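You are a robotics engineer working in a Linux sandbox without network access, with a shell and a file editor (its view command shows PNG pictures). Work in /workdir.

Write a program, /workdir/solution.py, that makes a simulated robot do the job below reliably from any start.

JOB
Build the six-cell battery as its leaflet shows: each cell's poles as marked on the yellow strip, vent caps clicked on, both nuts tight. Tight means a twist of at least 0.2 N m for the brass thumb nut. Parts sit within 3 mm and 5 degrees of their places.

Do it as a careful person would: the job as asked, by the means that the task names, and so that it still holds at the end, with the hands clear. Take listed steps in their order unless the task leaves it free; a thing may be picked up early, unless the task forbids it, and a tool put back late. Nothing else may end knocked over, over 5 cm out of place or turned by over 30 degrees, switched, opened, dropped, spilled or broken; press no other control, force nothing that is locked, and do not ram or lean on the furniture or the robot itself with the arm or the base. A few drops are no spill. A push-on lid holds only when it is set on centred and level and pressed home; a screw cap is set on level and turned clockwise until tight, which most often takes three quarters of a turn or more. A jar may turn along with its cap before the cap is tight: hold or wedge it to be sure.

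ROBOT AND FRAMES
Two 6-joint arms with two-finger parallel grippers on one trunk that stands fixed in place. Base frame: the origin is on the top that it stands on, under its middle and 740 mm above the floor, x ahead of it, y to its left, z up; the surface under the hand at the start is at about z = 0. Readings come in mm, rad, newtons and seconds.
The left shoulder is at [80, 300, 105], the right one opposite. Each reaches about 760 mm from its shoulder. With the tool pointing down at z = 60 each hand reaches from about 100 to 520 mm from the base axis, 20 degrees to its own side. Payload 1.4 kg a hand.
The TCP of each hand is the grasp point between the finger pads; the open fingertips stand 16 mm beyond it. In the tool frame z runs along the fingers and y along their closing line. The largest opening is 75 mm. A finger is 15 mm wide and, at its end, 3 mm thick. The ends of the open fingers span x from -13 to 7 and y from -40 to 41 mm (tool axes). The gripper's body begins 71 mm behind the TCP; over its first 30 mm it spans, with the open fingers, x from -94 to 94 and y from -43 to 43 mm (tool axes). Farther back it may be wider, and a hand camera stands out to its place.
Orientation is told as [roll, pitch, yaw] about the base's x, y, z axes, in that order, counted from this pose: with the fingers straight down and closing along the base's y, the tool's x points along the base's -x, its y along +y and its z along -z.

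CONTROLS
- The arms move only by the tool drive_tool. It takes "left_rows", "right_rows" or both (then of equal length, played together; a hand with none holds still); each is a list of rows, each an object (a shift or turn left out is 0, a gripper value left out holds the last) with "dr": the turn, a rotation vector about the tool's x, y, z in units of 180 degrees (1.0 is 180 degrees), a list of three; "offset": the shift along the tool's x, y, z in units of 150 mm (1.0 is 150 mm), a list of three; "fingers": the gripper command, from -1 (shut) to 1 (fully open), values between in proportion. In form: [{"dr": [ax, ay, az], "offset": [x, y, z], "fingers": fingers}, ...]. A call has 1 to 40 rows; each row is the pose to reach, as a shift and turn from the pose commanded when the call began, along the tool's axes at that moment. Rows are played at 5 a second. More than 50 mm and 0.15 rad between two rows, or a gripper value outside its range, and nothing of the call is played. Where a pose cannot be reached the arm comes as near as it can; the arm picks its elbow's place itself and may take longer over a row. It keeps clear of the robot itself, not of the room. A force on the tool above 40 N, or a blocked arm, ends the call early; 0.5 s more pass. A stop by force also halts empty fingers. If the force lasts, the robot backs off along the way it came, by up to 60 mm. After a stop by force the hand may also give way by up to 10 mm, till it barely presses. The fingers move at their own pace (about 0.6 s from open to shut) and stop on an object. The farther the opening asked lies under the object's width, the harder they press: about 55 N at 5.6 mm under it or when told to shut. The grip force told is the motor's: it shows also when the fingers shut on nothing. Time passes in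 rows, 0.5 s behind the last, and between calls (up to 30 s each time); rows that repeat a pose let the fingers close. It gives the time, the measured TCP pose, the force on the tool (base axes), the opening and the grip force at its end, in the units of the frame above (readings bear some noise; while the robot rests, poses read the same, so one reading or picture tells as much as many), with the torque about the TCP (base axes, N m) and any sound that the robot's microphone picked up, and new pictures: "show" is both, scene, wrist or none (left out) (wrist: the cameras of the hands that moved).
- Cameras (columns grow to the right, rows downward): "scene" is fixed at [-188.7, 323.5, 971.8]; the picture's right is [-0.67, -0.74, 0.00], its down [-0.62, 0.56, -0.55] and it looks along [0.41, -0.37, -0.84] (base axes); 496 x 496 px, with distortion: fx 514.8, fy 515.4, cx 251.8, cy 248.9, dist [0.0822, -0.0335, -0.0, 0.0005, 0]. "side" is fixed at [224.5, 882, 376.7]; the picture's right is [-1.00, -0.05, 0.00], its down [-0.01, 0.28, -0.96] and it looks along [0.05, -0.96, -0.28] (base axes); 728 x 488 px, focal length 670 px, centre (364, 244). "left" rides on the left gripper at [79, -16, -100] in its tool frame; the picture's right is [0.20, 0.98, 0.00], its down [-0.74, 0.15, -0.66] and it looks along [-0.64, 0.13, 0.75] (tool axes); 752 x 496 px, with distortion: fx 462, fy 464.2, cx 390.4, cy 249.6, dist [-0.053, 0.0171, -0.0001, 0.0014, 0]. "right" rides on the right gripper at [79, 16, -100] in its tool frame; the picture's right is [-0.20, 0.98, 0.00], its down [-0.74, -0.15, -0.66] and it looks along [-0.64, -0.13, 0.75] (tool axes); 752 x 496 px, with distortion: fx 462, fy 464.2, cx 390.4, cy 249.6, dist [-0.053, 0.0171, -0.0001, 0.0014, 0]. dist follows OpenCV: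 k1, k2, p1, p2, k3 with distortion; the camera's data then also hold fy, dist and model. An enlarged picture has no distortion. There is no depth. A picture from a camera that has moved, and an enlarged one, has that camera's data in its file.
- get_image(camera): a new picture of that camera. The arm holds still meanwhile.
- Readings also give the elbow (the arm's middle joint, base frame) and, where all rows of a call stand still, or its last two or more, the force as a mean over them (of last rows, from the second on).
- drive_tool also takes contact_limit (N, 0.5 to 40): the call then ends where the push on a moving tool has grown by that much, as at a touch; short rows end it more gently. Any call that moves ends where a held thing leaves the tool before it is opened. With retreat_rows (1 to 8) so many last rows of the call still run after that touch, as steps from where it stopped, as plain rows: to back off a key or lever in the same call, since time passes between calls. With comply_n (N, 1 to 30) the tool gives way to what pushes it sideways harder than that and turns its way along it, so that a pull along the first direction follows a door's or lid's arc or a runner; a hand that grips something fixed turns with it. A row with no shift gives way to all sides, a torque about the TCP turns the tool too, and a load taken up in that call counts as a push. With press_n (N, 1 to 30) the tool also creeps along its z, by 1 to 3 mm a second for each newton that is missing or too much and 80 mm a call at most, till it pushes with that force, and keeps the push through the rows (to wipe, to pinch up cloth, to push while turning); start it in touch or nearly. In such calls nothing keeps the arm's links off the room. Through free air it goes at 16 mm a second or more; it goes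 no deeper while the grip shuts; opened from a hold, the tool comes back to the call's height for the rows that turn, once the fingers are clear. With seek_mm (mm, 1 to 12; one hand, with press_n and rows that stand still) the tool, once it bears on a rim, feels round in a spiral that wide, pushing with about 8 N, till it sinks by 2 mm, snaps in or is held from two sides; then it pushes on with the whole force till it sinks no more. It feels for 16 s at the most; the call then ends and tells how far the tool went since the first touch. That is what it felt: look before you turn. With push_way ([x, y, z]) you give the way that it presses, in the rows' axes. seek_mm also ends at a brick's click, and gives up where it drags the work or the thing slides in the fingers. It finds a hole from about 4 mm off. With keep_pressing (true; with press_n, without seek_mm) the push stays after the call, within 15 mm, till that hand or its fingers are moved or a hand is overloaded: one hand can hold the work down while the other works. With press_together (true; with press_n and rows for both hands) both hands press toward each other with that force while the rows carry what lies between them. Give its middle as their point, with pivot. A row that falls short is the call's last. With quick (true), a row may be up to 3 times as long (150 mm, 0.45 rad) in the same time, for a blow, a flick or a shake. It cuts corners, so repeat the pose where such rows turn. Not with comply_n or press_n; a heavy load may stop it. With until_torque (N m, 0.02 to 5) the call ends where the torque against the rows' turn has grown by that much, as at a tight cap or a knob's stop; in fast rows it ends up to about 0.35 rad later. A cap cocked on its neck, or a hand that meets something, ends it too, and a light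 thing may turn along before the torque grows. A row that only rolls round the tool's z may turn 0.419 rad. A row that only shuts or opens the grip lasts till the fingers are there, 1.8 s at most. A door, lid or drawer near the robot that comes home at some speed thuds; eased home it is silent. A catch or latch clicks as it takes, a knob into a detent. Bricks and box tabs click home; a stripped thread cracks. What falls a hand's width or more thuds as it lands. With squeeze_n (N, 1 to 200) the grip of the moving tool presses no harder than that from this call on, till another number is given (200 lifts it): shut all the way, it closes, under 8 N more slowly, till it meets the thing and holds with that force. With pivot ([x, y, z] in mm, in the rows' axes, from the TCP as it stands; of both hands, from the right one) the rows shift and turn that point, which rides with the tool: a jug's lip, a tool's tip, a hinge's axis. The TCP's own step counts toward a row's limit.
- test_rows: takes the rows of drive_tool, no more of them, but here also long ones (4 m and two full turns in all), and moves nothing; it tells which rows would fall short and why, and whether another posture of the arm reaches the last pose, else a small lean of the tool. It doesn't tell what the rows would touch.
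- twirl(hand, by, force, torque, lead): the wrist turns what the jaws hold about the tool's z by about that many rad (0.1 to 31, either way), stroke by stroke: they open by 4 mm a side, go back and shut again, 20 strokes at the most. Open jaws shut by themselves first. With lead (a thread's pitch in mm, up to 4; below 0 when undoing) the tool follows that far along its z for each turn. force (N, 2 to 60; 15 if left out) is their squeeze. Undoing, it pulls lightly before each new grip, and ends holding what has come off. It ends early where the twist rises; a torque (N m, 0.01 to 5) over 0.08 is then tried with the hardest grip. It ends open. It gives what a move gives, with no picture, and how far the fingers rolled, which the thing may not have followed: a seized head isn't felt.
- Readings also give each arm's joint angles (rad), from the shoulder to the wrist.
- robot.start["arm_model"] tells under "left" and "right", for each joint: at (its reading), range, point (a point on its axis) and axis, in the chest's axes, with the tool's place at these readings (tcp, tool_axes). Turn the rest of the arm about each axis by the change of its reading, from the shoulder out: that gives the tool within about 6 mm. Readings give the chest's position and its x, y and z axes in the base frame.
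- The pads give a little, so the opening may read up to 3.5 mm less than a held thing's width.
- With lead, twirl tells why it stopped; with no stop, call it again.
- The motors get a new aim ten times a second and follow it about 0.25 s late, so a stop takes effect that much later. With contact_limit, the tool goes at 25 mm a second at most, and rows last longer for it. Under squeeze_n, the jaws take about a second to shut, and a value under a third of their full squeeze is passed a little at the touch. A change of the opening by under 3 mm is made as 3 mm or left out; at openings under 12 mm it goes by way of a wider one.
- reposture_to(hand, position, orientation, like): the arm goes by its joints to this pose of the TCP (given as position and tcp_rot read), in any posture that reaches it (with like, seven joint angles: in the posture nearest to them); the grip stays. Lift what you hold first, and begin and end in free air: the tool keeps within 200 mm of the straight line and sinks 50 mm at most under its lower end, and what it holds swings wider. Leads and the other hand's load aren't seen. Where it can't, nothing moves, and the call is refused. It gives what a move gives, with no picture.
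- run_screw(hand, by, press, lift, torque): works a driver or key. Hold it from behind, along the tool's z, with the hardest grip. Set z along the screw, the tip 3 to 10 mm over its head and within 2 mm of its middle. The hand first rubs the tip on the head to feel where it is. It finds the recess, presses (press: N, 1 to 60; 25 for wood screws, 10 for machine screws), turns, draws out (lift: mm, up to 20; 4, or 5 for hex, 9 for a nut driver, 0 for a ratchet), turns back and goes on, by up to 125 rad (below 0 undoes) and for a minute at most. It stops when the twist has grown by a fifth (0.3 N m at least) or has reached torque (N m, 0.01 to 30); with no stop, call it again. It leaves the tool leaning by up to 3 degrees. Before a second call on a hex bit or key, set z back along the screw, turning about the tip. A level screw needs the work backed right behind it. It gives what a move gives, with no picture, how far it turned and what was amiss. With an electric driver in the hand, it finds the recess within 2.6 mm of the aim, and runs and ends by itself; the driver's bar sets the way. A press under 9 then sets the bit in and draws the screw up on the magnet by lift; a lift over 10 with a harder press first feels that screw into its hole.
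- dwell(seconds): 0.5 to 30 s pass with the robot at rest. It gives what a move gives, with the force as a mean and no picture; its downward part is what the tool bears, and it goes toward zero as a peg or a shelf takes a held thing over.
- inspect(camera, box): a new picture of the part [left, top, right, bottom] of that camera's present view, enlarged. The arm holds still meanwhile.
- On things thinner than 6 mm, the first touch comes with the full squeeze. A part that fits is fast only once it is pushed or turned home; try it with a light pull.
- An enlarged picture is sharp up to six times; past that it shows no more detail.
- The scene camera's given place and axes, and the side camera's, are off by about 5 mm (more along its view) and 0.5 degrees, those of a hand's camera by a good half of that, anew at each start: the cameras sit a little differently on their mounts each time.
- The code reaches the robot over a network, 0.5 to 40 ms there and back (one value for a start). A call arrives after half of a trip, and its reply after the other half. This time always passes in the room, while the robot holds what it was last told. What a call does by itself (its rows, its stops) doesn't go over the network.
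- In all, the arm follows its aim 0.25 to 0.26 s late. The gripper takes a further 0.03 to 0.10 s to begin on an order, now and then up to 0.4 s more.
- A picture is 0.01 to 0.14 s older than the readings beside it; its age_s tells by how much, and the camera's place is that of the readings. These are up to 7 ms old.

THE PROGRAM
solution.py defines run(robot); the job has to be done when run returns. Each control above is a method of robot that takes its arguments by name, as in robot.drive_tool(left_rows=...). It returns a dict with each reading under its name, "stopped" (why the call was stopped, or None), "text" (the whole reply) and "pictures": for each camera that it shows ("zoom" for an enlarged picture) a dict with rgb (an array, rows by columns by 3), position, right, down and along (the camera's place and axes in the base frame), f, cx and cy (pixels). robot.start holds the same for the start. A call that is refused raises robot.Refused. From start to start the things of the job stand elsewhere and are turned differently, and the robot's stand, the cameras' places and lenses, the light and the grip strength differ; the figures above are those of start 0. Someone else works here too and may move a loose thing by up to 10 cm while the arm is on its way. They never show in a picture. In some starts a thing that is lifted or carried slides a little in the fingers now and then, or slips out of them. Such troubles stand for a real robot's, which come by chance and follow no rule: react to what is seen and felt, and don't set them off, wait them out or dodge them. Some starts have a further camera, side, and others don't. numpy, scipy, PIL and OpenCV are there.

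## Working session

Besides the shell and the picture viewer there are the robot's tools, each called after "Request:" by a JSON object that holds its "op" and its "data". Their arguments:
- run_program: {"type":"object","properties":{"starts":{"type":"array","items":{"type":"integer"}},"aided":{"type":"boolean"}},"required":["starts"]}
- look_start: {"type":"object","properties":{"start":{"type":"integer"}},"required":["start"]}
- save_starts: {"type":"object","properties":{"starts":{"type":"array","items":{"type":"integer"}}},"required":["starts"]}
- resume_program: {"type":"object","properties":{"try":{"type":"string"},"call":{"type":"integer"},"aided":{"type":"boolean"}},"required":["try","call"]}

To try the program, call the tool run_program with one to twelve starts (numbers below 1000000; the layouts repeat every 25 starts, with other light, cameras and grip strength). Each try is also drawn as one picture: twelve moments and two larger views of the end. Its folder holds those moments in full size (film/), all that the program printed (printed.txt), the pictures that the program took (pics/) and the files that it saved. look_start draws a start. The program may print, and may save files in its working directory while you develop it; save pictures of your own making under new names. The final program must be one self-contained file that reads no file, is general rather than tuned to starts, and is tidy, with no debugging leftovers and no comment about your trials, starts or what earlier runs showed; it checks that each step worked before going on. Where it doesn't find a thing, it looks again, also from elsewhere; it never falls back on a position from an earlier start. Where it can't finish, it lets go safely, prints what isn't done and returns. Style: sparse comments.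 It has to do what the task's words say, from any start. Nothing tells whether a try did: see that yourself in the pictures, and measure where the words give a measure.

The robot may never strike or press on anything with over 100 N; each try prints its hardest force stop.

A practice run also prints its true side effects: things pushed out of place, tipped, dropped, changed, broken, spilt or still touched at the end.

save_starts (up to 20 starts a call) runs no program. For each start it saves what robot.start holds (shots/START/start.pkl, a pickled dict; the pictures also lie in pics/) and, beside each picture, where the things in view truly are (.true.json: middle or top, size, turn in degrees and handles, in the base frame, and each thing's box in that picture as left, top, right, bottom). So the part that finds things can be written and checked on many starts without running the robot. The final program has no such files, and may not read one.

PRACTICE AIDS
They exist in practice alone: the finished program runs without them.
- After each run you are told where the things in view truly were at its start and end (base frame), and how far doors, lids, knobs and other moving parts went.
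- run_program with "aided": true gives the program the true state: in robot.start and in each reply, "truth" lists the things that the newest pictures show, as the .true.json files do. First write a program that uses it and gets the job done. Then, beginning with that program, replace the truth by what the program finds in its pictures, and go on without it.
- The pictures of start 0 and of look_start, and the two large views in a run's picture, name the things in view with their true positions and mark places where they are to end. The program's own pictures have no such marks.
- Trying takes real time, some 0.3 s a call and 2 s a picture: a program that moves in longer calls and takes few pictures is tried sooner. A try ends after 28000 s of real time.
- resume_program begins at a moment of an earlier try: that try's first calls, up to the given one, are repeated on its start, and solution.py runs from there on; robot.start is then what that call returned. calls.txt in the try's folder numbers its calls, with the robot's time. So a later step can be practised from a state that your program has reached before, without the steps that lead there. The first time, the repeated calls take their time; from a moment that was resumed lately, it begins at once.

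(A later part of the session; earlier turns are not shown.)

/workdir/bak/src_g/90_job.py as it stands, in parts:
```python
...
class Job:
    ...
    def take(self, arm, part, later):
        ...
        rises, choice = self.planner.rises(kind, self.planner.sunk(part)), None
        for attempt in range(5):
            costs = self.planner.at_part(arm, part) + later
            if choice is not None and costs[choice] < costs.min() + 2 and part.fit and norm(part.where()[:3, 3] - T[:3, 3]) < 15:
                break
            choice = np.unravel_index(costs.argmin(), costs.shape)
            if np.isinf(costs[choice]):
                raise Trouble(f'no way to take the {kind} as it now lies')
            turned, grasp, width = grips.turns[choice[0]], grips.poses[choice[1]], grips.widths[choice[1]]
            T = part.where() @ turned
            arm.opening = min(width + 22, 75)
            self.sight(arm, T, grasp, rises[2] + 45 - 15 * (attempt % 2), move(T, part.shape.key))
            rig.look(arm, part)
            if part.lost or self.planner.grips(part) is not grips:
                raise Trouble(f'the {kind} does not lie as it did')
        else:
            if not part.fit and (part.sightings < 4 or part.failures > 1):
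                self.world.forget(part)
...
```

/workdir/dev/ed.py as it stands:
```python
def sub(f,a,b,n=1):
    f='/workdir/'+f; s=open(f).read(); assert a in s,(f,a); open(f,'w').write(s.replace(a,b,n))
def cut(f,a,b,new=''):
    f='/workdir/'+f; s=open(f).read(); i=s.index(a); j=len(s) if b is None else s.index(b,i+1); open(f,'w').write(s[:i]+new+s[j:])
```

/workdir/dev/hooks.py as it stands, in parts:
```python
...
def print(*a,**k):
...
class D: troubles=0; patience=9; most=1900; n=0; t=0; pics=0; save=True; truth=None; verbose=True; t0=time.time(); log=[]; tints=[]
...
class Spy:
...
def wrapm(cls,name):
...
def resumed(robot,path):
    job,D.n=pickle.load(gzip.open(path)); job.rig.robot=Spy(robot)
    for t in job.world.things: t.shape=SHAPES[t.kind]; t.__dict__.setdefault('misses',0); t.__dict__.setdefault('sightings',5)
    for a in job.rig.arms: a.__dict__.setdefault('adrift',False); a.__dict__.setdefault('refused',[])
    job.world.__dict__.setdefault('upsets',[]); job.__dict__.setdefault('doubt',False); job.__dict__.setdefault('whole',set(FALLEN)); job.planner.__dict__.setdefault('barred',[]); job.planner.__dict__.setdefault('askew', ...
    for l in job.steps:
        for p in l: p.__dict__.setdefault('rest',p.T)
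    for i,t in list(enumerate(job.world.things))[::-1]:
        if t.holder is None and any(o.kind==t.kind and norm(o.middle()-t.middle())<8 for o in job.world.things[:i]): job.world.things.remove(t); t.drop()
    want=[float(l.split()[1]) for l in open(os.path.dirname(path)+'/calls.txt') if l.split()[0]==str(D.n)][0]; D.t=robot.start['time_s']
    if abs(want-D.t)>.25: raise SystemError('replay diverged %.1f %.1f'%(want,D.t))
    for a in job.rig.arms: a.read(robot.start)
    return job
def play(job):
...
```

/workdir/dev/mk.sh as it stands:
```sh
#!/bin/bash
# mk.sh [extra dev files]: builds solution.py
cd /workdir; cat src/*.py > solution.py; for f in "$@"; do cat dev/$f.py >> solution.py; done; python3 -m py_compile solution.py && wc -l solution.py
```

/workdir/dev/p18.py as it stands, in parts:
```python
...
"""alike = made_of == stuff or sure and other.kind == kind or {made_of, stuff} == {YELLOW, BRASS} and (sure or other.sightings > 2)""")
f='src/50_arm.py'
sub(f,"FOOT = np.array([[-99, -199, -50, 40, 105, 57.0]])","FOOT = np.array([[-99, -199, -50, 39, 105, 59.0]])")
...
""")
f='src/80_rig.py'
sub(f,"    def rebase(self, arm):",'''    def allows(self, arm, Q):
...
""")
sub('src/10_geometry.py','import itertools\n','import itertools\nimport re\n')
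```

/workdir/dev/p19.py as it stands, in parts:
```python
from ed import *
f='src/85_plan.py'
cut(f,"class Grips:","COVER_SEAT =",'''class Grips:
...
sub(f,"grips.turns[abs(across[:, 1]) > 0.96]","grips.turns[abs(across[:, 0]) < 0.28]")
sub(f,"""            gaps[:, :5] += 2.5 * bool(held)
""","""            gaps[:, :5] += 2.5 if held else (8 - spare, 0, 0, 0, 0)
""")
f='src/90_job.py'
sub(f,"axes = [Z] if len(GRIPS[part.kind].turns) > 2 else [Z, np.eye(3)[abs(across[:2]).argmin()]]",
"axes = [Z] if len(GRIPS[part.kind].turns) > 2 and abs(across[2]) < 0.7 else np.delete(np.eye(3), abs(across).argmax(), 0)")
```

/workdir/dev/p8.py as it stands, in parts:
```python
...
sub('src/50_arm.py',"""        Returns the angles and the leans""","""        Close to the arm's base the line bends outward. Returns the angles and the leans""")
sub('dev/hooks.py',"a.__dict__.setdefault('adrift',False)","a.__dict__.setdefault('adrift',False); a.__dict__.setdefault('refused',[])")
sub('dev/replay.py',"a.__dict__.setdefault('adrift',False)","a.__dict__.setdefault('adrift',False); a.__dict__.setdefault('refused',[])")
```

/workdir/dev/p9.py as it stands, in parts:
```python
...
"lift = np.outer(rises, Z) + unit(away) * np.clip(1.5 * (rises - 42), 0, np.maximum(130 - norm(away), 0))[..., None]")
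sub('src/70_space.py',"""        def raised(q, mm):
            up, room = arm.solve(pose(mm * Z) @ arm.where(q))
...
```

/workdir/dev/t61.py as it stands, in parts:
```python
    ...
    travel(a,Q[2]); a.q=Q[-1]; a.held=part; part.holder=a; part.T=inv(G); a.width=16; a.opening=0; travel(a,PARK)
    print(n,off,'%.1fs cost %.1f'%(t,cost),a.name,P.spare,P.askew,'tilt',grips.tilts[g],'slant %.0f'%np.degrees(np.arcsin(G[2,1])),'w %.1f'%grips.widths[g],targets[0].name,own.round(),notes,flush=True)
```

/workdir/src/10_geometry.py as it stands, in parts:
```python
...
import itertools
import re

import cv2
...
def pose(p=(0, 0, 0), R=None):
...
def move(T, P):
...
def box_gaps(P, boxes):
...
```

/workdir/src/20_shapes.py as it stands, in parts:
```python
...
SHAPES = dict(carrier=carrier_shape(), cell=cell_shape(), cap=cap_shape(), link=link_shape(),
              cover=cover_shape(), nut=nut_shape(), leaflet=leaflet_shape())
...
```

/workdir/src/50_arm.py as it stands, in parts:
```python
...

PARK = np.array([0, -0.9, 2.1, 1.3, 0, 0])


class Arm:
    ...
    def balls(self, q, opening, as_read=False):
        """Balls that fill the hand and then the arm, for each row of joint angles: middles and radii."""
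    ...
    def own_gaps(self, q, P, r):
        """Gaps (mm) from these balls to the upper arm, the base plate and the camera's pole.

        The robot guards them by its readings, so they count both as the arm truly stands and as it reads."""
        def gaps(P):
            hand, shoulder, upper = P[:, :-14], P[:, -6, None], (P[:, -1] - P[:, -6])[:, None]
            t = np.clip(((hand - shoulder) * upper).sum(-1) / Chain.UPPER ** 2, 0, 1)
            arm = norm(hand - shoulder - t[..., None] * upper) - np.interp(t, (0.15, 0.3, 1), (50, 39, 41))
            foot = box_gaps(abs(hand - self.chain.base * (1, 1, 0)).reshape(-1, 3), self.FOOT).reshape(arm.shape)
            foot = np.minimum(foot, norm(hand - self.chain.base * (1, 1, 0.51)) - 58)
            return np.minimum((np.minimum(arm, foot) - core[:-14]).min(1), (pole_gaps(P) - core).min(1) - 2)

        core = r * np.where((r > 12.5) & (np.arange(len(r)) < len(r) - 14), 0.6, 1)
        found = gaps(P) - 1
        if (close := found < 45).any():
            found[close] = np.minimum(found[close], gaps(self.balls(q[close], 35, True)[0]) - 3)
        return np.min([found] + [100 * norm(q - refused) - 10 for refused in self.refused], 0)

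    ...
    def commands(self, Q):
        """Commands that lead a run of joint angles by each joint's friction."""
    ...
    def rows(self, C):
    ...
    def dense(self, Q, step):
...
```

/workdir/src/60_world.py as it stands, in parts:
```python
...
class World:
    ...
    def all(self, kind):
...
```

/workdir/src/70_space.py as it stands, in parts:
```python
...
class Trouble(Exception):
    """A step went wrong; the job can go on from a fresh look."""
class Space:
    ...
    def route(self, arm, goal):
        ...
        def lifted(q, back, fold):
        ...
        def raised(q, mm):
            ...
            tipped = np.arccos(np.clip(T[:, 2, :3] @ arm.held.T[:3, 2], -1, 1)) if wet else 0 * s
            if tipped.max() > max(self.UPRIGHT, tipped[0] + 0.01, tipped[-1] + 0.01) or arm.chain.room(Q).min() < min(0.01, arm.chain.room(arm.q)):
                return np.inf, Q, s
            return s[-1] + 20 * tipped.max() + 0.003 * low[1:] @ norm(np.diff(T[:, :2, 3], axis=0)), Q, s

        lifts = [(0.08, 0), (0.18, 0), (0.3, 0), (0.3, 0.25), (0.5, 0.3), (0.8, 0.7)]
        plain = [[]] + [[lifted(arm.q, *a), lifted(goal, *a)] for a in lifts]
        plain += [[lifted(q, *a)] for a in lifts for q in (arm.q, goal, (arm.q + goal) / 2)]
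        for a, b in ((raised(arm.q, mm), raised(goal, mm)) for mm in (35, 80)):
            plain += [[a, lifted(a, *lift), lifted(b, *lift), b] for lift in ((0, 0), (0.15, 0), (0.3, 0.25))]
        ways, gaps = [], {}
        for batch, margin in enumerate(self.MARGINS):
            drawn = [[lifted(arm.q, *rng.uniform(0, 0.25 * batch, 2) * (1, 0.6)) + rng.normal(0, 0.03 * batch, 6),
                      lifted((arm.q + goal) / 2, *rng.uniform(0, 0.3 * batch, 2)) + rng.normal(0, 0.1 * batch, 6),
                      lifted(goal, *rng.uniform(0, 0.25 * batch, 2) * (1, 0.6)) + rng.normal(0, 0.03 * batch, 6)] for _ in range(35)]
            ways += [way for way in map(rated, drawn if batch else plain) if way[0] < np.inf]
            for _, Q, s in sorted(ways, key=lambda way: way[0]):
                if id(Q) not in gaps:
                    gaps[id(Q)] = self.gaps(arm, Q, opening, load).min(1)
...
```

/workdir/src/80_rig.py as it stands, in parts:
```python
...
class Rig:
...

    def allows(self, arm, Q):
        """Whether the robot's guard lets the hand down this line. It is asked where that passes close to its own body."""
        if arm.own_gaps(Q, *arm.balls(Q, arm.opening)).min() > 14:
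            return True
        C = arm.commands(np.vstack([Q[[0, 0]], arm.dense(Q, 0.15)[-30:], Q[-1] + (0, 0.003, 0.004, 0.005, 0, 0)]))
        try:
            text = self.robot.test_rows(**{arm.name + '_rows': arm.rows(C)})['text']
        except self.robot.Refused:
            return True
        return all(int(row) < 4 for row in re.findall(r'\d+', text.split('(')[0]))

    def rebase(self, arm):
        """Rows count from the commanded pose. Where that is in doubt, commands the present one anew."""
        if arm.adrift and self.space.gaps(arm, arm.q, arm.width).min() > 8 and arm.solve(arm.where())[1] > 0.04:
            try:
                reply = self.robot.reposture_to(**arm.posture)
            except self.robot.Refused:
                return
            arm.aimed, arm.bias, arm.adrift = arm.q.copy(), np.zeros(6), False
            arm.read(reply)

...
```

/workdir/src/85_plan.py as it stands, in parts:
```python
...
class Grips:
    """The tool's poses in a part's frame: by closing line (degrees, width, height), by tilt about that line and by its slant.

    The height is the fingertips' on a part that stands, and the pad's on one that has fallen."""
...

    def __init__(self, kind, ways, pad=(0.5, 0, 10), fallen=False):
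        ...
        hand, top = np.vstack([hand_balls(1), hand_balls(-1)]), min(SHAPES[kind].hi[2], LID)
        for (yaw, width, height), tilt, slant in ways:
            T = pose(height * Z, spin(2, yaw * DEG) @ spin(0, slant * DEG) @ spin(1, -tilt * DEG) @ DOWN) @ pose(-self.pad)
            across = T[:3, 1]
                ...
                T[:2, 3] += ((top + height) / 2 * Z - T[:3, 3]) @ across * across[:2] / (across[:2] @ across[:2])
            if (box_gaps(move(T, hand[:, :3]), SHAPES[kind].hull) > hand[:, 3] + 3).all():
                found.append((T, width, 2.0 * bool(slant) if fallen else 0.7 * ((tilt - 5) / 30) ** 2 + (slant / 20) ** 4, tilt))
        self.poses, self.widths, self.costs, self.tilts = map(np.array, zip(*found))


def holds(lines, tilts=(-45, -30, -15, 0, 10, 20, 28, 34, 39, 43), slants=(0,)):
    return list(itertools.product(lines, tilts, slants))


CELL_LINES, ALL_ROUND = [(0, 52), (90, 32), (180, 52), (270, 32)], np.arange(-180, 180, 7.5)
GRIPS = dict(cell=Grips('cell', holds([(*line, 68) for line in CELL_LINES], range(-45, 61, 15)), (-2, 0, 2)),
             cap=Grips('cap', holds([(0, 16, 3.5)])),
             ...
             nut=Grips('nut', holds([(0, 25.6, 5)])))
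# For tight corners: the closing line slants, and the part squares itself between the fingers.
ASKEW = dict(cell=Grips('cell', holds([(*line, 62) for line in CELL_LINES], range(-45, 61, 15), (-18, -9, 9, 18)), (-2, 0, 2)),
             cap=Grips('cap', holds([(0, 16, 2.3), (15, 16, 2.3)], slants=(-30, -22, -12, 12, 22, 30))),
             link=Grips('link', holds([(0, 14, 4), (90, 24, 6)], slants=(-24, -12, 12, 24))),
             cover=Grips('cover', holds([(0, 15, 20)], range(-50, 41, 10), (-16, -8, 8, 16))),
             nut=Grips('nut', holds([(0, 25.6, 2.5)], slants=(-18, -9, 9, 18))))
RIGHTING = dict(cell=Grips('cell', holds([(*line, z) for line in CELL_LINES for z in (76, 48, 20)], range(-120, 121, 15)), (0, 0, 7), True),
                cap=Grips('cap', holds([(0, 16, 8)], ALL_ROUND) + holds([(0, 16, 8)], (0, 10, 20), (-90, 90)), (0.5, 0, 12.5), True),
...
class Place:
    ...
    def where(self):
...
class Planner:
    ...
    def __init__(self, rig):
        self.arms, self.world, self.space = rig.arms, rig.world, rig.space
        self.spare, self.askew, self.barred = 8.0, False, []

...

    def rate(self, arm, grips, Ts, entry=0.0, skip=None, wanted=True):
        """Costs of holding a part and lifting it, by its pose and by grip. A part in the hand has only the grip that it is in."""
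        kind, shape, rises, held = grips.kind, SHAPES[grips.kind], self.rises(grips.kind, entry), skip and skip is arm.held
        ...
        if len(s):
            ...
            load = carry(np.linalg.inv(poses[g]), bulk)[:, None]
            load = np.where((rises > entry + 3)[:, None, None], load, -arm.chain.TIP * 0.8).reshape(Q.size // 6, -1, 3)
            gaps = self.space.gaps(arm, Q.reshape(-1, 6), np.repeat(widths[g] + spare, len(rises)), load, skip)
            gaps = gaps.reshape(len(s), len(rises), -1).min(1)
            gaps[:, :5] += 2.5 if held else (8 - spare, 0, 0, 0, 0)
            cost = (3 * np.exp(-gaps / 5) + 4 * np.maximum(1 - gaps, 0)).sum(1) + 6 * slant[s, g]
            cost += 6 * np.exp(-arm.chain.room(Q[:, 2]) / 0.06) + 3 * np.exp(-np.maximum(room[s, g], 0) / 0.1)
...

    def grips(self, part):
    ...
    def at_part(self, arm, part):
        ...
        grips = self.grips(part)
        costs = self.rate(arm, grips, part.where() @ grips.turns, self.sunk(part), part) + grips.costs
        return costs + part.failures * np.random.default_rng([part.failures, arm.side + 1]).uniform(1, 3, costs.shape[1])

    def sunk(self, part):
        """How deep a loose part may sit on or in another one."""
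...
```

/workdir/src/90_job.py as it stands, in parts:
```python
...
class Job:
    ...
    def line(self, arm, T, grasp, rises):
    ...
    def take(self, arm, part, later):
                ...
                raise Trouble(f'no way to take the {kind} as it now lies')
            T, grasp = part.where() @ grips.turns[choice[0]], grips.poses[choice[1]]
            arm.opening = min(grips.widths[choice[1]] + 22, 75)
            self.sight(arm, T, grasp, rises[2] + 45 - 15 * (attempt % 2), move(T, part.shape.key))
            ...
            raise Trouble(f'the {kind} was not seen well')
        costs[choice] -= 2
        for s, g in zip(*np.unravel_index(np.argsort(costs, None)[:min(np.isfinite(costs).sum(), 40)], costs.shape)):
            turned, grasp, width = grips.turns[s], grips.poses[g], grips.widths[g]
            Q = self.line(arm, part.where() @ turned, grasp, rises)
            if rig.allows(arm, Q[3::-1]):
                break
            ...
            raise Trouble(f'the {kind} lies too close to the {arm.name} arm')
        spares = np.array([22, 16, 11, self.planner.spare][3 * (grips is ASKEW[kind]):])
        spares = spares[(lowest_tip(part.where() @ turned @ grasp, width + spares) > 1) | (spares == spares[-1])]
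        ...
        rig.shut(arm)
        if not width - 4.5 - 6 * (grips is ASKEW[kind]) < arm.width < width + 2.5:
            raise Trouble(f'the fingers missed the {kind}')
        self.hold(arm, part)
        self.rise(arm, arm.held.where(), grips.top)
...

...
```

```bash
cd /workdir && export OMP_NUM_THREADS=1 && cat > dev/p20.py <<'E'
from ed import *
f='src/70_space.py'
sub(f,"""        for a, b in ((raised(arm.q, mm), raised(goal, mm)) for mm in (35, 80)):
            plain += [[a, lifted(a, *lift), lifted(b, *lift), b] for lift in ((0, 0), (0.15, 0), (0.3, 0.25))]
""","""        tucked = [np.r_[q[0], -0.4, 1.8, 1.45, 0, q[5] / 2] for q in (arm.q, goal)]
        for a, b in ((raised(arm.q, mm), raised(goal, mm)) for mm in (35, 80)):
            plain += [[a, lifted(a, *lift), lifted(b, *lift), b] for lift in ((0, 0), (0.15, 0), (0.3, 0.25))]
            plain += [[a, *tucked, b], [a, lifted(a, 0.15, 0), *tucked, lifted(b, 0.15, 0), b]]
""")
E
cd dev && python3 p20.py && cd .. && python3 dev/t61.py; cat > dev/r_res.py <<'E'
def run(robot):
    job=resumed(robot,'/workdir/runs/037_start162/job0385.pkl'); D.most=520
    for t in job.world.things: t.failures=0
    play(job)
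E
dev/mk.sh hooks r_res
```

```text
137 (0, 0) 13.2s cost 7.1 right 1.0 True tilt -30 slant -12 w 18.1 vent cap 1 [-5. -4. -1. 14. 33. 55.] [18, array([-0.01, -0.32]), 18, 18]
137 (-5, 0) 13.6s cost 20.1 right 1.0 True tilt -15 slant 30 w 19.0 vent cap 1 [-8. -7. -4.  5. 17. 27.] [18, array([-0.08, -0.35]), 18, 18]
137 (5, 0) 7.1s cost 8.5 right 6.0 True tilt -30 slant -12 w 18.1 vent cap 1 [-1.  0.  3. 19. 47. 58.] [18, array([-0.01, -0.32]), 18, 18]
138 (0, 0) 3.5s cost 8.2 right 4.0 False tilt -30 slant 0 w 16.0 vent cap 1 [-1. -1. -2. 10. 30. 49.] [18, array([-0.23, -0.28]), 18, 18]
138 (-5, 0) 8.0s cost 11.2 right 8.0 False tilt -30 slant 0 w 16.0 a free spot [ 3.  3.  3. 15. 35. 54.] [18, array([-0.23, -0.28]), 18, 18]
138 (5, 0) 9.6s cost 5.3 right 6.0 True tilt -30 slant -12 w 18.1 vent cap 1 [ 5.  8. 11. 25. 42. 55.] [18, array([-0.04, -0.32]), 18, 13]
138 (0, 0) 3.8s cost 5.5 right 6.0 True tilt 43 slant 12 w 18.1 vent cap 1 [225. 223. 222. 220. 214. 200.] [18, array([-0.11, -0.27]), 18, 18]
138 (-5, 0) 3.7s cost 5.6 right 6.0 True tilt 43 slant 12 w 18.1 vent cap 1 [224. 222. 221. 218. 207. 190.] [18, array([-0.11, -0.27]), 13, 18]
138 (5, 0) 4.1s cost 5.5 right 6.0 True tilt 43 slant 12 w 18.1 vent cap 1 [225. 224. 223. 221. 218. 207.] [18, array([-0.11, -0.27]), 18, 18]
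139 (0, 0) 6.7s cost 6.4 right 6.0 True tilt -15 slant -22 w 18.9 vent cap 1 [ 4.  6.  7. 19. 37. 51.] [18, array([-0.03, -0.36]), 18, 18]
139 (-5, 0) 6.3s cost 4.5 right 6.0 True tilt -15 slant -12 w 18.1 vent cap 1 [ 3.  4.  5. 21. 42. 49.] [18, array([-0.12, -0.27]), 18, 18]
139 (5, 0) 6.4s cost 7.2 right 6.0 True tilt -15 slant -22 w 18.9 vent cap 1 [ 1.  2.  3. 15. 33. 48.] [18, array([-0.03, -0.36]), 18, 18]
2663 solution.py
```

Request:
{"op": "resume_program", "data": {"try": "037_start162", "call": 385}}

```text
start 162: the program ran to its end; ended at 854 s after 81 calls; force stops 0; side effects: none; picture: runs/039_start162/film.png
truly, at the start (base frame, mm): blue cell carrier middle [284.0, -33.0, 72.0], turned -92.0 degrees; wet cell middle [196.0, 225.0, 53.0], turned 67.0 degrees; wet cell middle [231.0, 322.0, 53.0], turned 85.0 degrees; wet cell middle [182.0, 1.0, 53.0], turned -10.0 degrees; wet cell middle [355.0, 392.0, 53.0], turned 165.0 degrees; wet cell middle [442.0, 200.0, 53.0], turned 2.0 degrees; wet cell middle [267.0, 252.0, 53.0], turned -179.0 degrees; cell link middle [279.0, -306.0, 12.0], turned -145.0 degrees; cell link middle [214.0, -79.0, 12.0], turned -86.0 degrees; cell link middle [63.0, -142.0, 12.0], turned 85.0 degrees; cell link middle [196.0, -387.0, 12.0], turned -140.0 degrees; cell link middle [122.0, -101.0, 12.0], turned -81.0 degrees; clear cover middle [424.0, -22.0, 20.0], turned -87.0 degrees; vent cap middle [204.0, -189.0, 8.0], turned -55.0 degrees; vent cap middle [160.0, -145.0, 8.0], turned -13.0 degrees; vent cap middle [-10.0, -291.0, 8.0], turned 13.0 degrees
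truly, at the end (base frame, mm): blue cell carrier middle [284.0, -33.0, 72.0], turned -92.0 degrees; wet cell middle [280.0, -138.0, 61.0], turned 88.0 degrees; wet cell middle [283.0, -54.0, 61.0], turned 88.0 degrees; wet cell middle [281.0, -96.0, 61.0], turned -92.0 degrees; wet cell middle [286.0, 30.0, 61.0], turned 88.0 degrees; wet cell middle [287.0, 72.0, 61.0], turned -92.0 degrees; wet cell middle [285.0, -12.0, 61.0], turned -92.0 degrees; cell link middle [279.0, -306.0, 12.0], turned -145.0 degrees; cell link middle [214.0, -79.0, 12.0], turned -86.0 degrees; cell link middle [63.0, -142.0, 12.0], turned 85.0 degrees; cell link middle [196.0, -387.0, 12.0], turned -140.0 degrees; cell link middle [122.0, -101.0, 12.0], turned -81.0 degrees; clear cover middle [424.0, -22.0, 20.0], turned -87.0 degrees; vent cap middle [287.0, 72.0, 106.0], turned -116.0 degrees; vent cap middle [286.0, 30.0, 106.0], turned 19.0 degrees; vent cap middle [-10.0, -291.0, 8.0], turned 13.0 degrees
Giving up: the cap lies too close to the right arm
Not done: vent cap 3 is not in place; link 1-2 is not in place; link 3-4 is not in place; link 5-6 is not in place; link
```

```bash
cd /workdir; grep -v "look" runs/039_start162/log.txt | cut -c1-200 | head -60; grep -c test_rows runs/039_start162/calls.txt
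```

```text
ADVANCE 385 t=636 cpu=1 done 11 things 22
  choose 385-385 0.6s none
  choose 385-385 0.5s none
  choose 385-385 3.5s cost 20.4 right cap at [ -11. -292.] -> ['vent cap 3']
Trying again: no way to take the cap as it now lies
RECOVER 387 649.4 [('right', array([ -46., -265.,   73.]), 40.5)]
ADVANCE 389 t=655 cpu=9 done 11 things 22
  choose 389-389 0.6s none
  choose 389-389 0.7s none
  choose 389-389 3.7s none
  choose 389-389 0.7s cost 30.0 right cap at [ -10. -292.] -> ['vent cap 3']
  choose 389-389 5.1s cost 9.2 right cap at [ -10. -292.] -> ['vent cap 3']
Trying again: the cap lies too close to the right arm
RECOVER 401 678.8 [('right', array([ -42., -266.,   70.]), 40.5)]
ADVANCE 403 t=684 cpu=25 done 11 things 22
  choose 403-403 0.6s none
  choose 403-403 0.5s none
  choose 403-403 3.7s none
  choose 403-403 0.8s cost 24.9 right cap at [ -11. -291.] -> ['vent cap 3']
  choose 403-403 4.7s cost 28.4 right cap at [ -11. -291.] -> ['vent cap 3']
Trying again: the cap lies too close to the right arm
RECOVER 406 699.7 [('right', array([ -64., -315.,   80.]), 37.5)]
ADVANCE 408 t=704 cpu=36 done 11 things 22
  choose 408-408 0.5s none
  choose 408-408 0.5s none
  choose 408-408 3.6s none
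  choose 408-408 0.7s cost 30.0 right cap at [ -10. -291.] -> ['vent cap 3']
  choose 408-408 4.3s cost 25.8 right cap at [ -10. -291.] -> ['vent cap 3']
Trying again: the cap lies too close to the right arm
RECOVER 418 717.1 [('right', array([ -50., -280.,   57.]), 40.5)]
ADVANCE 420 t=722 cpu=49 done 11 things 22
  choose 420-420 0.6s none
  choose 420-420 0.7s none
  choose 420-420 3.2s none
  choose 420-420 0.8s cost 31.3 right cap at [ -10. -291.] -> ['vent cap 3']
  choose 420-420 4.3s cost 30.6 right cap at [ -10. -291.] -> ['vent cap 3']
Trying again: the cap lies too close to the right arm
RECOVER 423 734.1 [('right', array([ -64., -312.,   81.]), 37.5)]
ADVANCE 425 t=738 cpu=59 done 11 things 22
  choose 425-425 0.6s none
  choose 425-425 0.6s none
  choose 425-425 4.2s none
  choose 425-425 1.1s cost 38.8 right cap at [ -10. -291.] -> ['vent cap 3']
  choose 425-425 5.8s cost 35.4 right cap at [ -10. -291.] -> ['vent cap 3']
Trying again: the cap lies too close to the right arm
RECOVER 428 753.6 [('right', array([ -64., -314.,   81.]), 37.5)]
ADVANCE 430 t=758 cpu=73 done 11 things 22
  choose 430-430 0.7s none
  choose 430-430 0.6s none
  choose 430-430 4.5s none
  choose 430-430 1.0s cost 36.8 right cap at [ -10. -291.] -> ['vent cap 3']
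  choose 430-430 7.2s cost 34.3 right cap at [ -10. -291.] -> ['vent cap 3']
Trying again: the cap lies too close to the right arm
RECOVER 433 774.9 [('right', array([ -63., -314.,   80.]), 37.5)]
ADVANCE 435 t=779 cpu=88 done 11 things 22
  choose 435-435 0.8s none
  choose 435-435 0.8s none
  choose 435-435 5.4s none
  choose 435-435 1.0s cost 46.4 right cap at [ -11. -291.] -> ['vent cap 3']
  choose 435-435 6.2s cost 32.8 right cap at [ -11. -291.] -> ['vent cap 3']
36
```

```bash
cd /workdir && export OMP_NUM_THREADS=1 && cat > dev/p21.py <<'E'
from ed import *
f='src/80_rig.py'
cut(f,"    def allows(self, arm, Q):","    def rebase(self, arm):",'''    def allows(self, arm, Q):
        """Whether the robot's guard against meeting its own body would let the hand down this line."""
        way = [np.r_[slew, TUCKED] for slew in np.linspace(arm.q[0], Q[0, 0], 8)]
        C = np.vstack([way, Q[[0, 0]], arm.commands(np.vstack([arm.dense(Q, 0.15)[-28:], Q[-1] + (0, 0.002, 0.003, 0.003, 0, 0)]))])
        try:
            text = self.robot.test_rows(**{arm.name + '_rows': arm.rows(C)})['text']
        except self.robot.Refused:
            return False
        return all(int(row) < 12 for row in re.findall(r'\\d+', text.split('(')[0]))

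''')
sub('src/50_arm.py',"PARK = np.array([0, -0.9, 2.1, 1.3, 0, 0])\n","PARK = np.array([0, -0.9, 2.1, 1.3, 0, 0])\nTUCKED = np.array([-0.4, 1.8, 1.45, 0, 0])  # slews past the pole and the walls\n")
sub('src/50_arm.py',"found = gaps(P) - 1","found = gaps(P) - 2")
sub('src/70_space.py',"np.r_[q[0], -0.4, 1.8, 1.45, 0, q[5] / 2]","np.r_[q[0], TUCKED[:4], q[5] / 2]")
f='src/90_job.py'
cut(f,"        costs[choice] -= 2\n","        spares = np.array([22, 16","        Q = self.line(arm, part.where() @ turned, grasp, rises)\n")
sub(f,"""            T, grasp = part.where() @ grips.turns[choice[0]], grips.poses[choice[1]]
            arm.opening = min(grips.widths[choice[1]] + 22, 75)""","""            turned, grasp, width = grips.turns[choice[0]], grips.poses[choice[1]], grips.widths[choice[1]]
            T, arm.opening = part.where() @ turned, min(width + 22, 75)""")
f='src/85_plan.py'
sub(f,"self.arms, self.world, self.space = rig.arms, rig.world, rig.space","self.rig, self.arms, self.world, self.space = rig, rig.arms, rig.world, rig.space")
sub(f,"skip=None, wanted=True):\n","skip=None, wanted=True, ask=False):\n")
sub(f,"""            gaps[:, :5] += 2.5 if held else (8 - spare, 0, 0, 0, 0)
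""","""            gaps[:, :5] += 2.5 * bool(held)
            own = np.where(gaps[:, 1:].min(1) > least, gaps[:, 0], -99)
            if ask and own.max() < 12:  # close to its own body, the robot's word counts
                for n, i in enumerate(np.argsort(grips.costs[g] - own)):
                    gaps[i, 0] = max(own[i], 3) if n < 30 and own[i] > -9 and self.rig.allows(arm, Q[i, 3::-1]) else -99
""")
sub(f,"self.sunk(part), part) + grips.costs","self.sunk(part), part, ask=True) + grips.costs")
sub(f,"slants=(-30, -22, -12, 12, 22, 30))),","slants=(-30, -22, -12, 12, 22, 30))\n                       + holds([(yaw, 16, 3) for yaw in (0, 10, 20)], (-48, -42, -36))),")
sub('dev/replay.py',"    job.world.__dict__.setdefault('upsets',[])\n","    job.world.__dict__.setdefault('upsets',[]); job.planner.rig=job.rig; job.rig.allows=lambda arm,Q:arm.own_gaps(Q,*arm.balls(Q,30)).min()>-4\n")
sub('dev/hooks.py',"job.rig.robot=Spy(robot)\n    for t","job.rig.robot=Spy(robot); job.planner.rig=job.rig\n    for t")
E
cd dev && python3 p21.py && cd .. && python3 dev/t42.py runs/037_start162/job0377.pkl; cat >> dev/hooks.py <<'E'
@wrapm(Rig,'allows')
def _(old,s,arm,Q):
    r=old(s,arm,Q); print('   allows',r,Q[-1],arm.own_gaps(Q,*arm.balls(Q,30)).round(),'' if r else D.last['text'][28:][:40]); return r
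E
sed -i 's/D.most=520/D.most=900; D.patience=3/' dev/r_res.py; cat >> dev/r_res.py <<'E'
@wrapm(Job,'put')
def _(old,s,arm,places):
    if arm.held.kind=='link': raise SystemError('enough')
    return old(s,arm,places)
E
dev/mk.sh hooks r_res
```

```text
runs/037_start162/job0377.pkl 4.558724641799927 14.296663827019724 ('right', 'cap', array([ -10.38, -291.76,   -0.  ]), [('vent cap 3', array([285.11, -11.64,  97.97]))]) 6.0 True
2667 solution.py
```

Request:
{"op": "resume_program", "data": {"try": "037_start162", "call": 385}}

```text
start 162: the program ran to its end; ended at 716 s after 89 calls; force stops 0; side effects: none; picture: runs/040_start162/film.png
truly, at the start (base frame, mm): blue cell carrier middle [284.0, -33.0, 72.0], turned -92.0 degrees; wet cell middle [196.0, 225.0, 53.0], turned 67.0 degrees; wet cell middle [231.0, 322.0, 53.0], turned 85.0 degrees; wet cell middle [182.0, 1.0, 53.0], turned -10.0 degrees; wet cell middle [355.0, 392.0, 53.0], turned 165.0 degrees; wet cell middle [442.0, 200.0, 53.0], turned 2.0 degrees; wet cell middle [267.0, 252.0, 53.0], turned -179.0 degrees; cell link middle [279.0, -306.0, 12.0], turned -145.0 degrees; cell link middle [214.0, -79.0, 12.0], turned -86.0 degrees; cell link middle [63.0, -142.0, 12.0], turned 85.0 degrees; cell link middle [196.0, -387.0, 12.0], turned -140.0 degrees; cell link middle [122.0, -101.0, 12.0], turned -81.0 degrees; clear cover middle [424.0, -22.0, 20.0], turned -87.0 degrees; vent cap middle [204.0, -189.0, 8.0], turned -55.0 degrees; vent cap middle [160.0, -145.0, 8.0], turned -13.0 degrees; vent cap middle [-10.0, -291.0, 8.0], turned 13.0 degrees
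truly, at the end (base frame, mm): blue cell carrier middle [284.0, -33.0, 72.0], turned -92.0 degrees; wet cell middle [280.0, -138.0, 61.0], turned 88.0 degrees; wet cell middle [283.0, -54.0, 61.0], turned 88.0 degrees; wet cell middle [281.0, -96.0, 61.0], turned -92.0 degrees; wet cell middle [286.0, 30.0, 61.0], turned 88.0 degrees; wet cell middle [287.0, 72.0, 61.0], turned -92.0 degrees; wet cell middle [285.0, -12.0, 61.0], turned -92.0 degrees; cell link middle [279.0, -306.0, 12.0], turned -145.0 degrees; cell link middle [214.0, -79.0, 12.0], turned -86.0 degrees; cell link middle [63.0, -142.0, 12.0], turned 85.0 degrees; cell link middle [196.0, -387.0, 12.0], turned -140.0 degrees; cell link middle [122.0, -101.0, 12.0], turned -81.0 degrees; clear cover middle [424.0, -22.0, 20.0], turned -87.0 degrees; vent cap middle [287.0, 72.0, 106.0], turned -116.0 degrees; vent cap middle [286.0, 30.0, 106.0], turned 19.0 degrees; vent cap middle [-10.0, -291.0, 8.0], turned 13.0 degrees
SystemError('too long')
```

```bash
cd /workdir; grep -v "look" runs/040_start162/log.txt | cut -c1-170 | awk '!/allows False/ || (++n<25)' | head -110
```

```text
ADVANCE 385 t=636 cpu=1 done 11 things 22
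  choose 385-385 0.5s none
  choose 385-385 0.5s none
   allows False [ 2.89  0.07  2.45  1.21 -0.01 -0.29] [15. -1. -4. -5.]  row 18, 19, 20 (row 18: the arm would m
   allows False [ 2.48  0.25  2.42  1.22  0.17 -0.11] [ 7. -6. -7. -5.]  row 15, 16, 17, 18, 19, 20 (row 15: the
   allows False [ 2.6   0.26  2.4   1.23  0.14 -0.07] [12. -2. -4. -7.]  row 16, 17, 18, 19, 20 (row 16: the arm
   allows False [2.75 0.19 2.39 1.28 0.24 0.66] [20.  6.  1. -3.]  row 9, 18, 19, 20 (row 9: joint 1 at it
   allows False [ 2.49  0.12  2.46  1.19  0.16 -0.13] [ 7. -6. -6. -8.]  row 14, 15, 16, 17, 18, 19, 20 (row 14:
   allows False [ 2.71  0.06  2.46  1.21  0.04 -0.36] [ 8. -7. -8. -8.]  row 15, 16, 17, 18, 19, 20 (row 15: the
   allows False [ 2.77 -0.02  2.47  1.25  0.27  0.82] [19.  2. -2. -5.]  row 9, 19, 20 (row 9: joint 1 at its en
   allows False [2.93 0.2  2.38 1.29 0.19 0.72] [19.  1. -4. -7.]  row 9, 20 (row 9: joint 1 at its end (1
   allows False [ 2.6  -0.04  2.49  1.23  0.32  0.74] [ 6. -4. -7. -9.]  row 9, 12, 13, 14, 15, 16, 17, 18, 19, 
  choose 385-394 3.3s none
  choose 394-394 0.5s none
   allows False [ 2.89  0.07  2.45  1.21 -0.01 -0.29] [15. -1. -4. -5.]  row 18, 19, 20 (row 18: the arm would m
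   allows False [ 2.48  0.25  2.42  1.22  0.17 -0.11] [ 7. -6. -7. -5.]  row 15, 16, 17, 18, 19, 20 (row 15: the
   allows False [ 2.6   0.26  2.4   1.23  0.14 -0.07] [12. -2. -4. -7.]  row 16, 17, 18, 19, 20 (row 16: the arm
   allows False [2.75 0.19 2.39 1.28 0.24 0.66] [20.  6.  1. -3.]  row 9, 18, 19, 20 (row 9: joint 1 at it
   allows False [ 2.49  0.12  2.46  1.19  0.16 -0.13] [ 7. -6. -6. -8.]  row 14, 15, 16, 17, 18, 19, 20 (row 14:
   allows False [ 2.71  0.06  2.46  1.21  0.04 -0.36] [ 8. -7. -8. -8.]  row 15, 16, 17, 18, 19, 20 (row 15: the
   allows False [ 2.77 -0.02  2.47  1.25  0.27  0.82] [19.  2. -2. -5.]  row 9, 19, 20 (row 9: joint 1 at its en
   allows False [2.93 0.2  2.38 1.29 0.19 0.72] [19.  1. -4. -7.]  row 9, 20 (row 9: joint 1 at its end (1
   allows False [ 2.6  -0.04  2.49  1.23  0.32  0.74] [ 6. -4. -7. -9.]  row 9, 12, 13, 14, 15, 16, 17, 18, 19, 
  choose 394-403 6.5s none
Trying again: no cap can be brought to its place
RECOVER 406 653.9 [('left', array([  -4., -122.,  175.]), 39.6)]
ADVANCE 408 t=656 cpu=14 done 11 things 22
  choose 408-408 0.6s none
  choose 408-408 0.6s none
   allows False [ 2.87  0.07  2.45  1.21 -0.   -0.3 ] [14. -1. -4. -5.]  row 4, 5, 6, 7, 8, 9, 10, 11, 12, 13, 1
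   allows False [ 2.59  0.26  2.4   1.23  0.15 -0.08] [11. -3. -4. -6.]  row 5, 6, 7, 8, 9, 10, 11, 12, 13, 14, 
   allows False [2.73 0.19 2.39 1.27 0.25 0.65] [18.  7.  2. -2.]  row 4, 5, 6, 7, 8, 9, 10, 11, 12, 13, 1
   allows False [ 2.47  0.12  2.47  1.19  0.17 -0.14] [ 6. -7. -7. -7.]  row 5, 6, 7, 8, 9, 10, 11, 12, 13, 14, 
   allows False [ 2.46  0.24  2.42  1.22  0.18 -0.11] [ 7. -7. -7. -6.]  row 5, 6, 7, 8, 9, 10, 11, 12, 13, 14, 
   allows False [ 2.7   0.05  2.46  1.21  0.04 -0.37] [ 7. -8. -9. -9.]  row 4, 5, 6, 7, 8, 9, 10, 11, 12, 13, 1
  choose 408-417 4.2s none
  choose 417-417 0.7s none
  choose 417-426 4.2s none
Trying again: no cap can be brought to its place
RECOVER 428 670.0 [('left', array([ -19., -208.,  290.]), 39.6)]
ADVANCE 430 t=672 cpu=26 done 11 things 22
  choose 430-430 0.7s none
  choose 430-430 0.7s none
  choose 430-439 3.6s none
  choose 439-439 0.9s none
  choose 439-448 4.6s none
  route 448-448 1.8s margin 13
  route 448-448 1.6s margin 13
Trying again: no cap can be brought to its place
RECOVER 450 694.2 [('left', array([141., -51., 177.]), 39.6)]
ADVANCE 452 t=697 cpu=42 done 11 things 22
  choose 452-452 0.8s none
  choose 452-452 0.7s none
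  choose 452-461 5.6s none
  choose 461-461 0.9s none
  choose 461-470 4.8s none
Trying again: no cap can be brought to its place
RECOVER 472 713.8 [('left', array([ 168., -111.,  230.]), 39.6)]
Traceback (most recent call last):
  File "solution.py", line 2628, in play
    try: job.build()
         ~~~~~~~~~^^
  File "solution.py", line 2491, in build
    self.insist(self.advance, 9)
    ~~~~~~~~~~~^^^^^^^^^^^^^^^^^
  File "solution.py", line 2476, in insist
    return step()
  File "solution.py", line 2553, in <lambda>
    old=getattr(cls,name); setattr(cls,name,lambda s,*a,**k:f(old,s,*a,**k))
                                                            ~^^^^^^^^^^^^^^
  File "solution.py", line 2611, in _
    if D.n>D.most or D.troubles>D.patience: raise SystemError('too long')
                                            ^^^^^^^^^^^^^^^^^^^^^^^^^^^^^
SystemError: too long

END 474 715.6 real 190
```

```bash
cd /workdir && export OMP_NUM_THREADS=1 && cat > dev/p22.py <<'E'
from ed import *
f='src/80_rig.py'
cut(f,"    def allows(self, arm, Q):","    def rebase(self, arm):",'')
sub('src/10_geometry.py','import re\n','')
sub('src/50_arm.py',"found = gaps(P) - 2","found = gaps(P) - 1")
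sub('src/50_arm.py',"35, True)[0]) - 3)","35, True)[0]) - 5)")
f='src/85_plan.py'
sub(f,"self.rig, self.arms, self.world, self.space = rig, rig.arms, rig.world, rig.space","self.arms, self.world, self.space = rig.arms, rig.world, rig.space")
sub(f,", ask=False):\n","):\n")
cut(f,"            own = np.where(gaps[:, 1:]","            cost = (3 * np.exp(-gaps","")
sub(f,", ask=True)",")")
sub(f,"by tilt about that line and by its slant.","by tilt about it, slant of it and shift along it.")
sub(f,"for (yaw, width, height), tilt, slant in ways:","for (yaw, width, height), tilt, slant, shift in ways:")
cut(f,"            if (box_gaps(move(T, hand","CELL_LINES, ALL","""            if (box_gaps(move(T, hand[:, :3]), SHAPES[kind].hull) > hand[:, 3] + 3).all():
                cost = 2.0 * bool(slant) if fallen else 0.7 * ((tilt - 5) / 30) ** 2 + (slant / 17) ** 4
                found.append((T @ pose(shift * Y), width + 2 * abs(shift), cost + abs(shift) / 20, tilt, shift))
        self.poses, self.widths, self.costs, self.tilts, self.shifts = map(np.array, zip(*found))


def holds(lines, tilts=(-45, -30, -15, 0, 10, 20, 28, 34, 39, 43), slants=(0,), shifts=(0,)):
    return list(itertools.product(lines, tilts, slants, shifts))


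""")
cut(f,"# For tight corners","RIGHTING =","""# For tight corners: the closing line slants, or the hand stands off to one side, and the fingers square and centre the part.
ASKEW = dict(cell=Grips('cell', holds([(*line, 62) for line in CELL_LINES], range(-45, 61, 15), (-18, -9, 9, 18)), (-2, 0, 2)),
             cap=Grips('cap', holds([(0, 16, 2.3), (15, 16, 2.3)], slants=(-22, -12, 12, 22))
                       + holds([(0, 16, 3), (15, 16, 3)], shifts=(-26, -13, 13, 26))),
             link=Grips('link', holds([(0, 14, 4), (90, 24, 6)], slants=(-24, -12, 12, 24))
                        + holds([(0, 14, 5), (90, 24, 7)], shifts=(-22, -11, 11, 22))),
             cover=Grips('cover', holds([(0, 15, 20)], range(-50, 41, 10), (-16, -8, 8, 16))),
             nut=Grips('nut', holds([(0, 25.6, 2.5)], slants=(-18, -9, 9, 18)) + holds([(0, 25.6, 4)], shifts=(-21, -11, 11, 21))))
""")
sub(f,"""            load = np.where((rises > entry + 3)[:, None, None], load, -arm.chain.TIP * 0.8).reshape(Q.size // 6, -1, 3)
""","""            swept = load * (1, 0, 1) + np.outer(widths[g], np.resize(np.linspace(-0.5, 0.5, 7), len(bulk)))[:, None, :, None] * Y
            swept[(grips.shifts[g] == 0) | bool(held)] = -arm.chain.TIP * 0.8
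            load = np.where((rises > entry + 3)[:, None, None], load, swept).reshape(Q.size // 6, -1, 3)
""")
f='src/90_job.py'
sub(f,"""        if not width - 4.5 - 6 * (grips is ASKEW[kind]) < arm.width < width + 2.5:
            raise Trouble(f'the fingers missed the {kind}')
""","""        shift = grips.shifts[choice[1]]
        part.T = pose(shift * (T @ grasp)[:3, 1]) @ part.T
        if not -4.5 - 6 * (grips is ASKEW[kind]) < arm.width - width + 2 * abs(shift) < 2.5:
            raise Trouble(f'the fingers missed the {kind}')
""")
sub('dev/replay.py',"; job.planner.rig=job.rig; job.rig.allows=lambda arm,Q:arm.own_gaps(Q,*arm.balls(Q,30)).min()>-4","")
sub('dev/hooks.py',"; job.planner.rig=job.rig","")
cut('dev/hooks.py',"@wrapm(Rig,'allows')",None,"")
E
cd dev && python3 p22.py && cd .. && sed -i "s/'w %.1f'%grips.widths\[g\]/'w %.1f shift %d'%(grips.widths[g],grips.shifts[g])/" dev/t61.py && python3 dev/t42.py runs/037_start162/job0377.pkl && python3 dev/t70.py runs/037_start162/job0377.pkl cap -10 -291 | tail -6; python3 dev/t61.py; grep -n "bulk" src/20_shapes.py
```

```text
runs/037_start162/job0377.pkl 4.9208996295928955 6.191701238515315 ('right', 'cap', array([ -10.38, -291.76,   -0.  ]), [('vent cap 3', array([285.11, -11.64,  97.97]))]) 6.0 True
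160 right 757
   -30 slant 0 lean 30 tip 3.0 [ 2.7   0.03  2.47  1.16  0.2  -0.25] [0. 0. 0. 0. 0. 0.] [ 4.5  5.6  6.8 20.9 40.  40. ] own
   -30 slant 0 lean 30 tip 3.0 [ 2.52  0.    2.5   1.15  0.24 -0.33] [0. 0. 0. 0. 0. 0.] [ 3.6  5.2  5.5 16.6 32.6 40. ] own
   -30 slant 0 lean 30 tip 3.0 [ 2.88  0.05  2.45  1.17  0.16 -0.18] [0. 0. 0. 0. 0. 0.] [-3.2  1.5  6.6 18.9 32.1 40. ] own
   -30 slant 0 lean 30 tip 3.0 [ 2.64  0.02  2.48  1.17  0.17 -0.19] [0. 0. 0. 0. 0. 0.] [-4.  -1.6 -0.6 13.3 33.4 40. ] own
   -45 slant 0 lean 45 tip 3.0 [ 2.84  0.34  2.34  1.25  0.19 -0.11] [ 0.  0.  0.  0.  3. 12.] [-4.5  4.8  7.1 21.9 31.2 40. ] table
137 (0, 0) 9.7s cost 5.7 right 6.0 True tilt -30 slant 0 w 68.0 shift 26 vent cap 1 [ 4.  5.  6. 20. 51. 66.] [18, array([-0.34, -0.14]), 18, 18]
137 (-5, 0) 16.3s cost 16.3 right 1.0 True tilt -30 slant 0 w 68.0 shift 26 vent cap 1 [-1.  0.  1. 15. 47. 62.] [18, array([-0.34, -0.14]), 18, 18]
137 (5, 0) 7.6s cost 4.8 right 6.0 True tilt -30 slant 0 w 68.0 shift 26 vent cap 1 [ 8.  9. 11. 25. 56. 69.] [18, array([-0.34, -0.14]), 18, 18]
138 (0, 0) 8.9s cost 5.0 right 6.0 True tilt -30 slant 0 w 42.0 shift 13 vent cap 1 [ 4.  5.  5. 18. 37. 58.] [18, array([-0.29, -0.26]), 18, 18]
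138 (-5, 0) 9.1s cost 12.6 right 8.0 False tilt -30 slant 0 w 16.0 shift 0 a free spot [ 1.  1.  1. 13. 33. 54.] [18, array([-0.23, -0.28]), 18, 18]
138 (5, 0) 9.4s cost 6.2 right 6.0 True tilt -30 slant 0 w 68.0 shift 26 vent cap 1 [10. 13. 14. 27. 53. 67.] [18, array([-0.3, -0.3]), 18, 18]
138 (0, 0) 3.7s cost 5.6 right 6.0 True tilt 43 slant 12 w 18.1 shift 0 vent cap 1 [225. 223. 222. 220. 214. 200.] [18, array([-0.11, -0.27]), 18, 18]
138 (-5, 0) 3.6s cost 5.7 right 6.0 True tilt 43 slant 12 w 18.1 shift 0 vent cap 1 [224. 222. 221. 218. 207. 190.] [18, array([-0.11, -0.27]), 13, 18]
138 (5, 0) 5.5s cost 5.6 right 6.0 True tilt 43 slant 12 w 18.1 shift 0 vent cap 1 [225. 224. 223. 221. 218. 207.] [18, array([-0.11, -0.27]), 18, 18]
139 (0, 0) 9.3s cost 8.7 right 6.0 True tilt -15 slant -22 w 18.9 shift 0 vent cap 1 [ 2.  5.  7. 22. 39. 45.] [18, array([-0.07, -0.28]), 18, 18]
139 (-5, 0) 9.5s cost 7.3 right 6.0 True tilt -30 slant 12 w 18.1 shift 0 vent cap 1 [ 2.  5.  5. 16. 32. 39.] [18, array([ 0.25, -0.13]), 18, 18]
139 (5, 0) 8.8s cost 9.0 right 6.0 True tilt -30 slant 22 w 18.9 shift 0 vent cap 1 [ 4.  7. 11. 23. 34. 40.] [18, array([ 0.11, -0.31]), 18, 18]
79:        self.bulk, fine = self.lattice(27), self.lattice(max(13.5, self.size / 8))
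```

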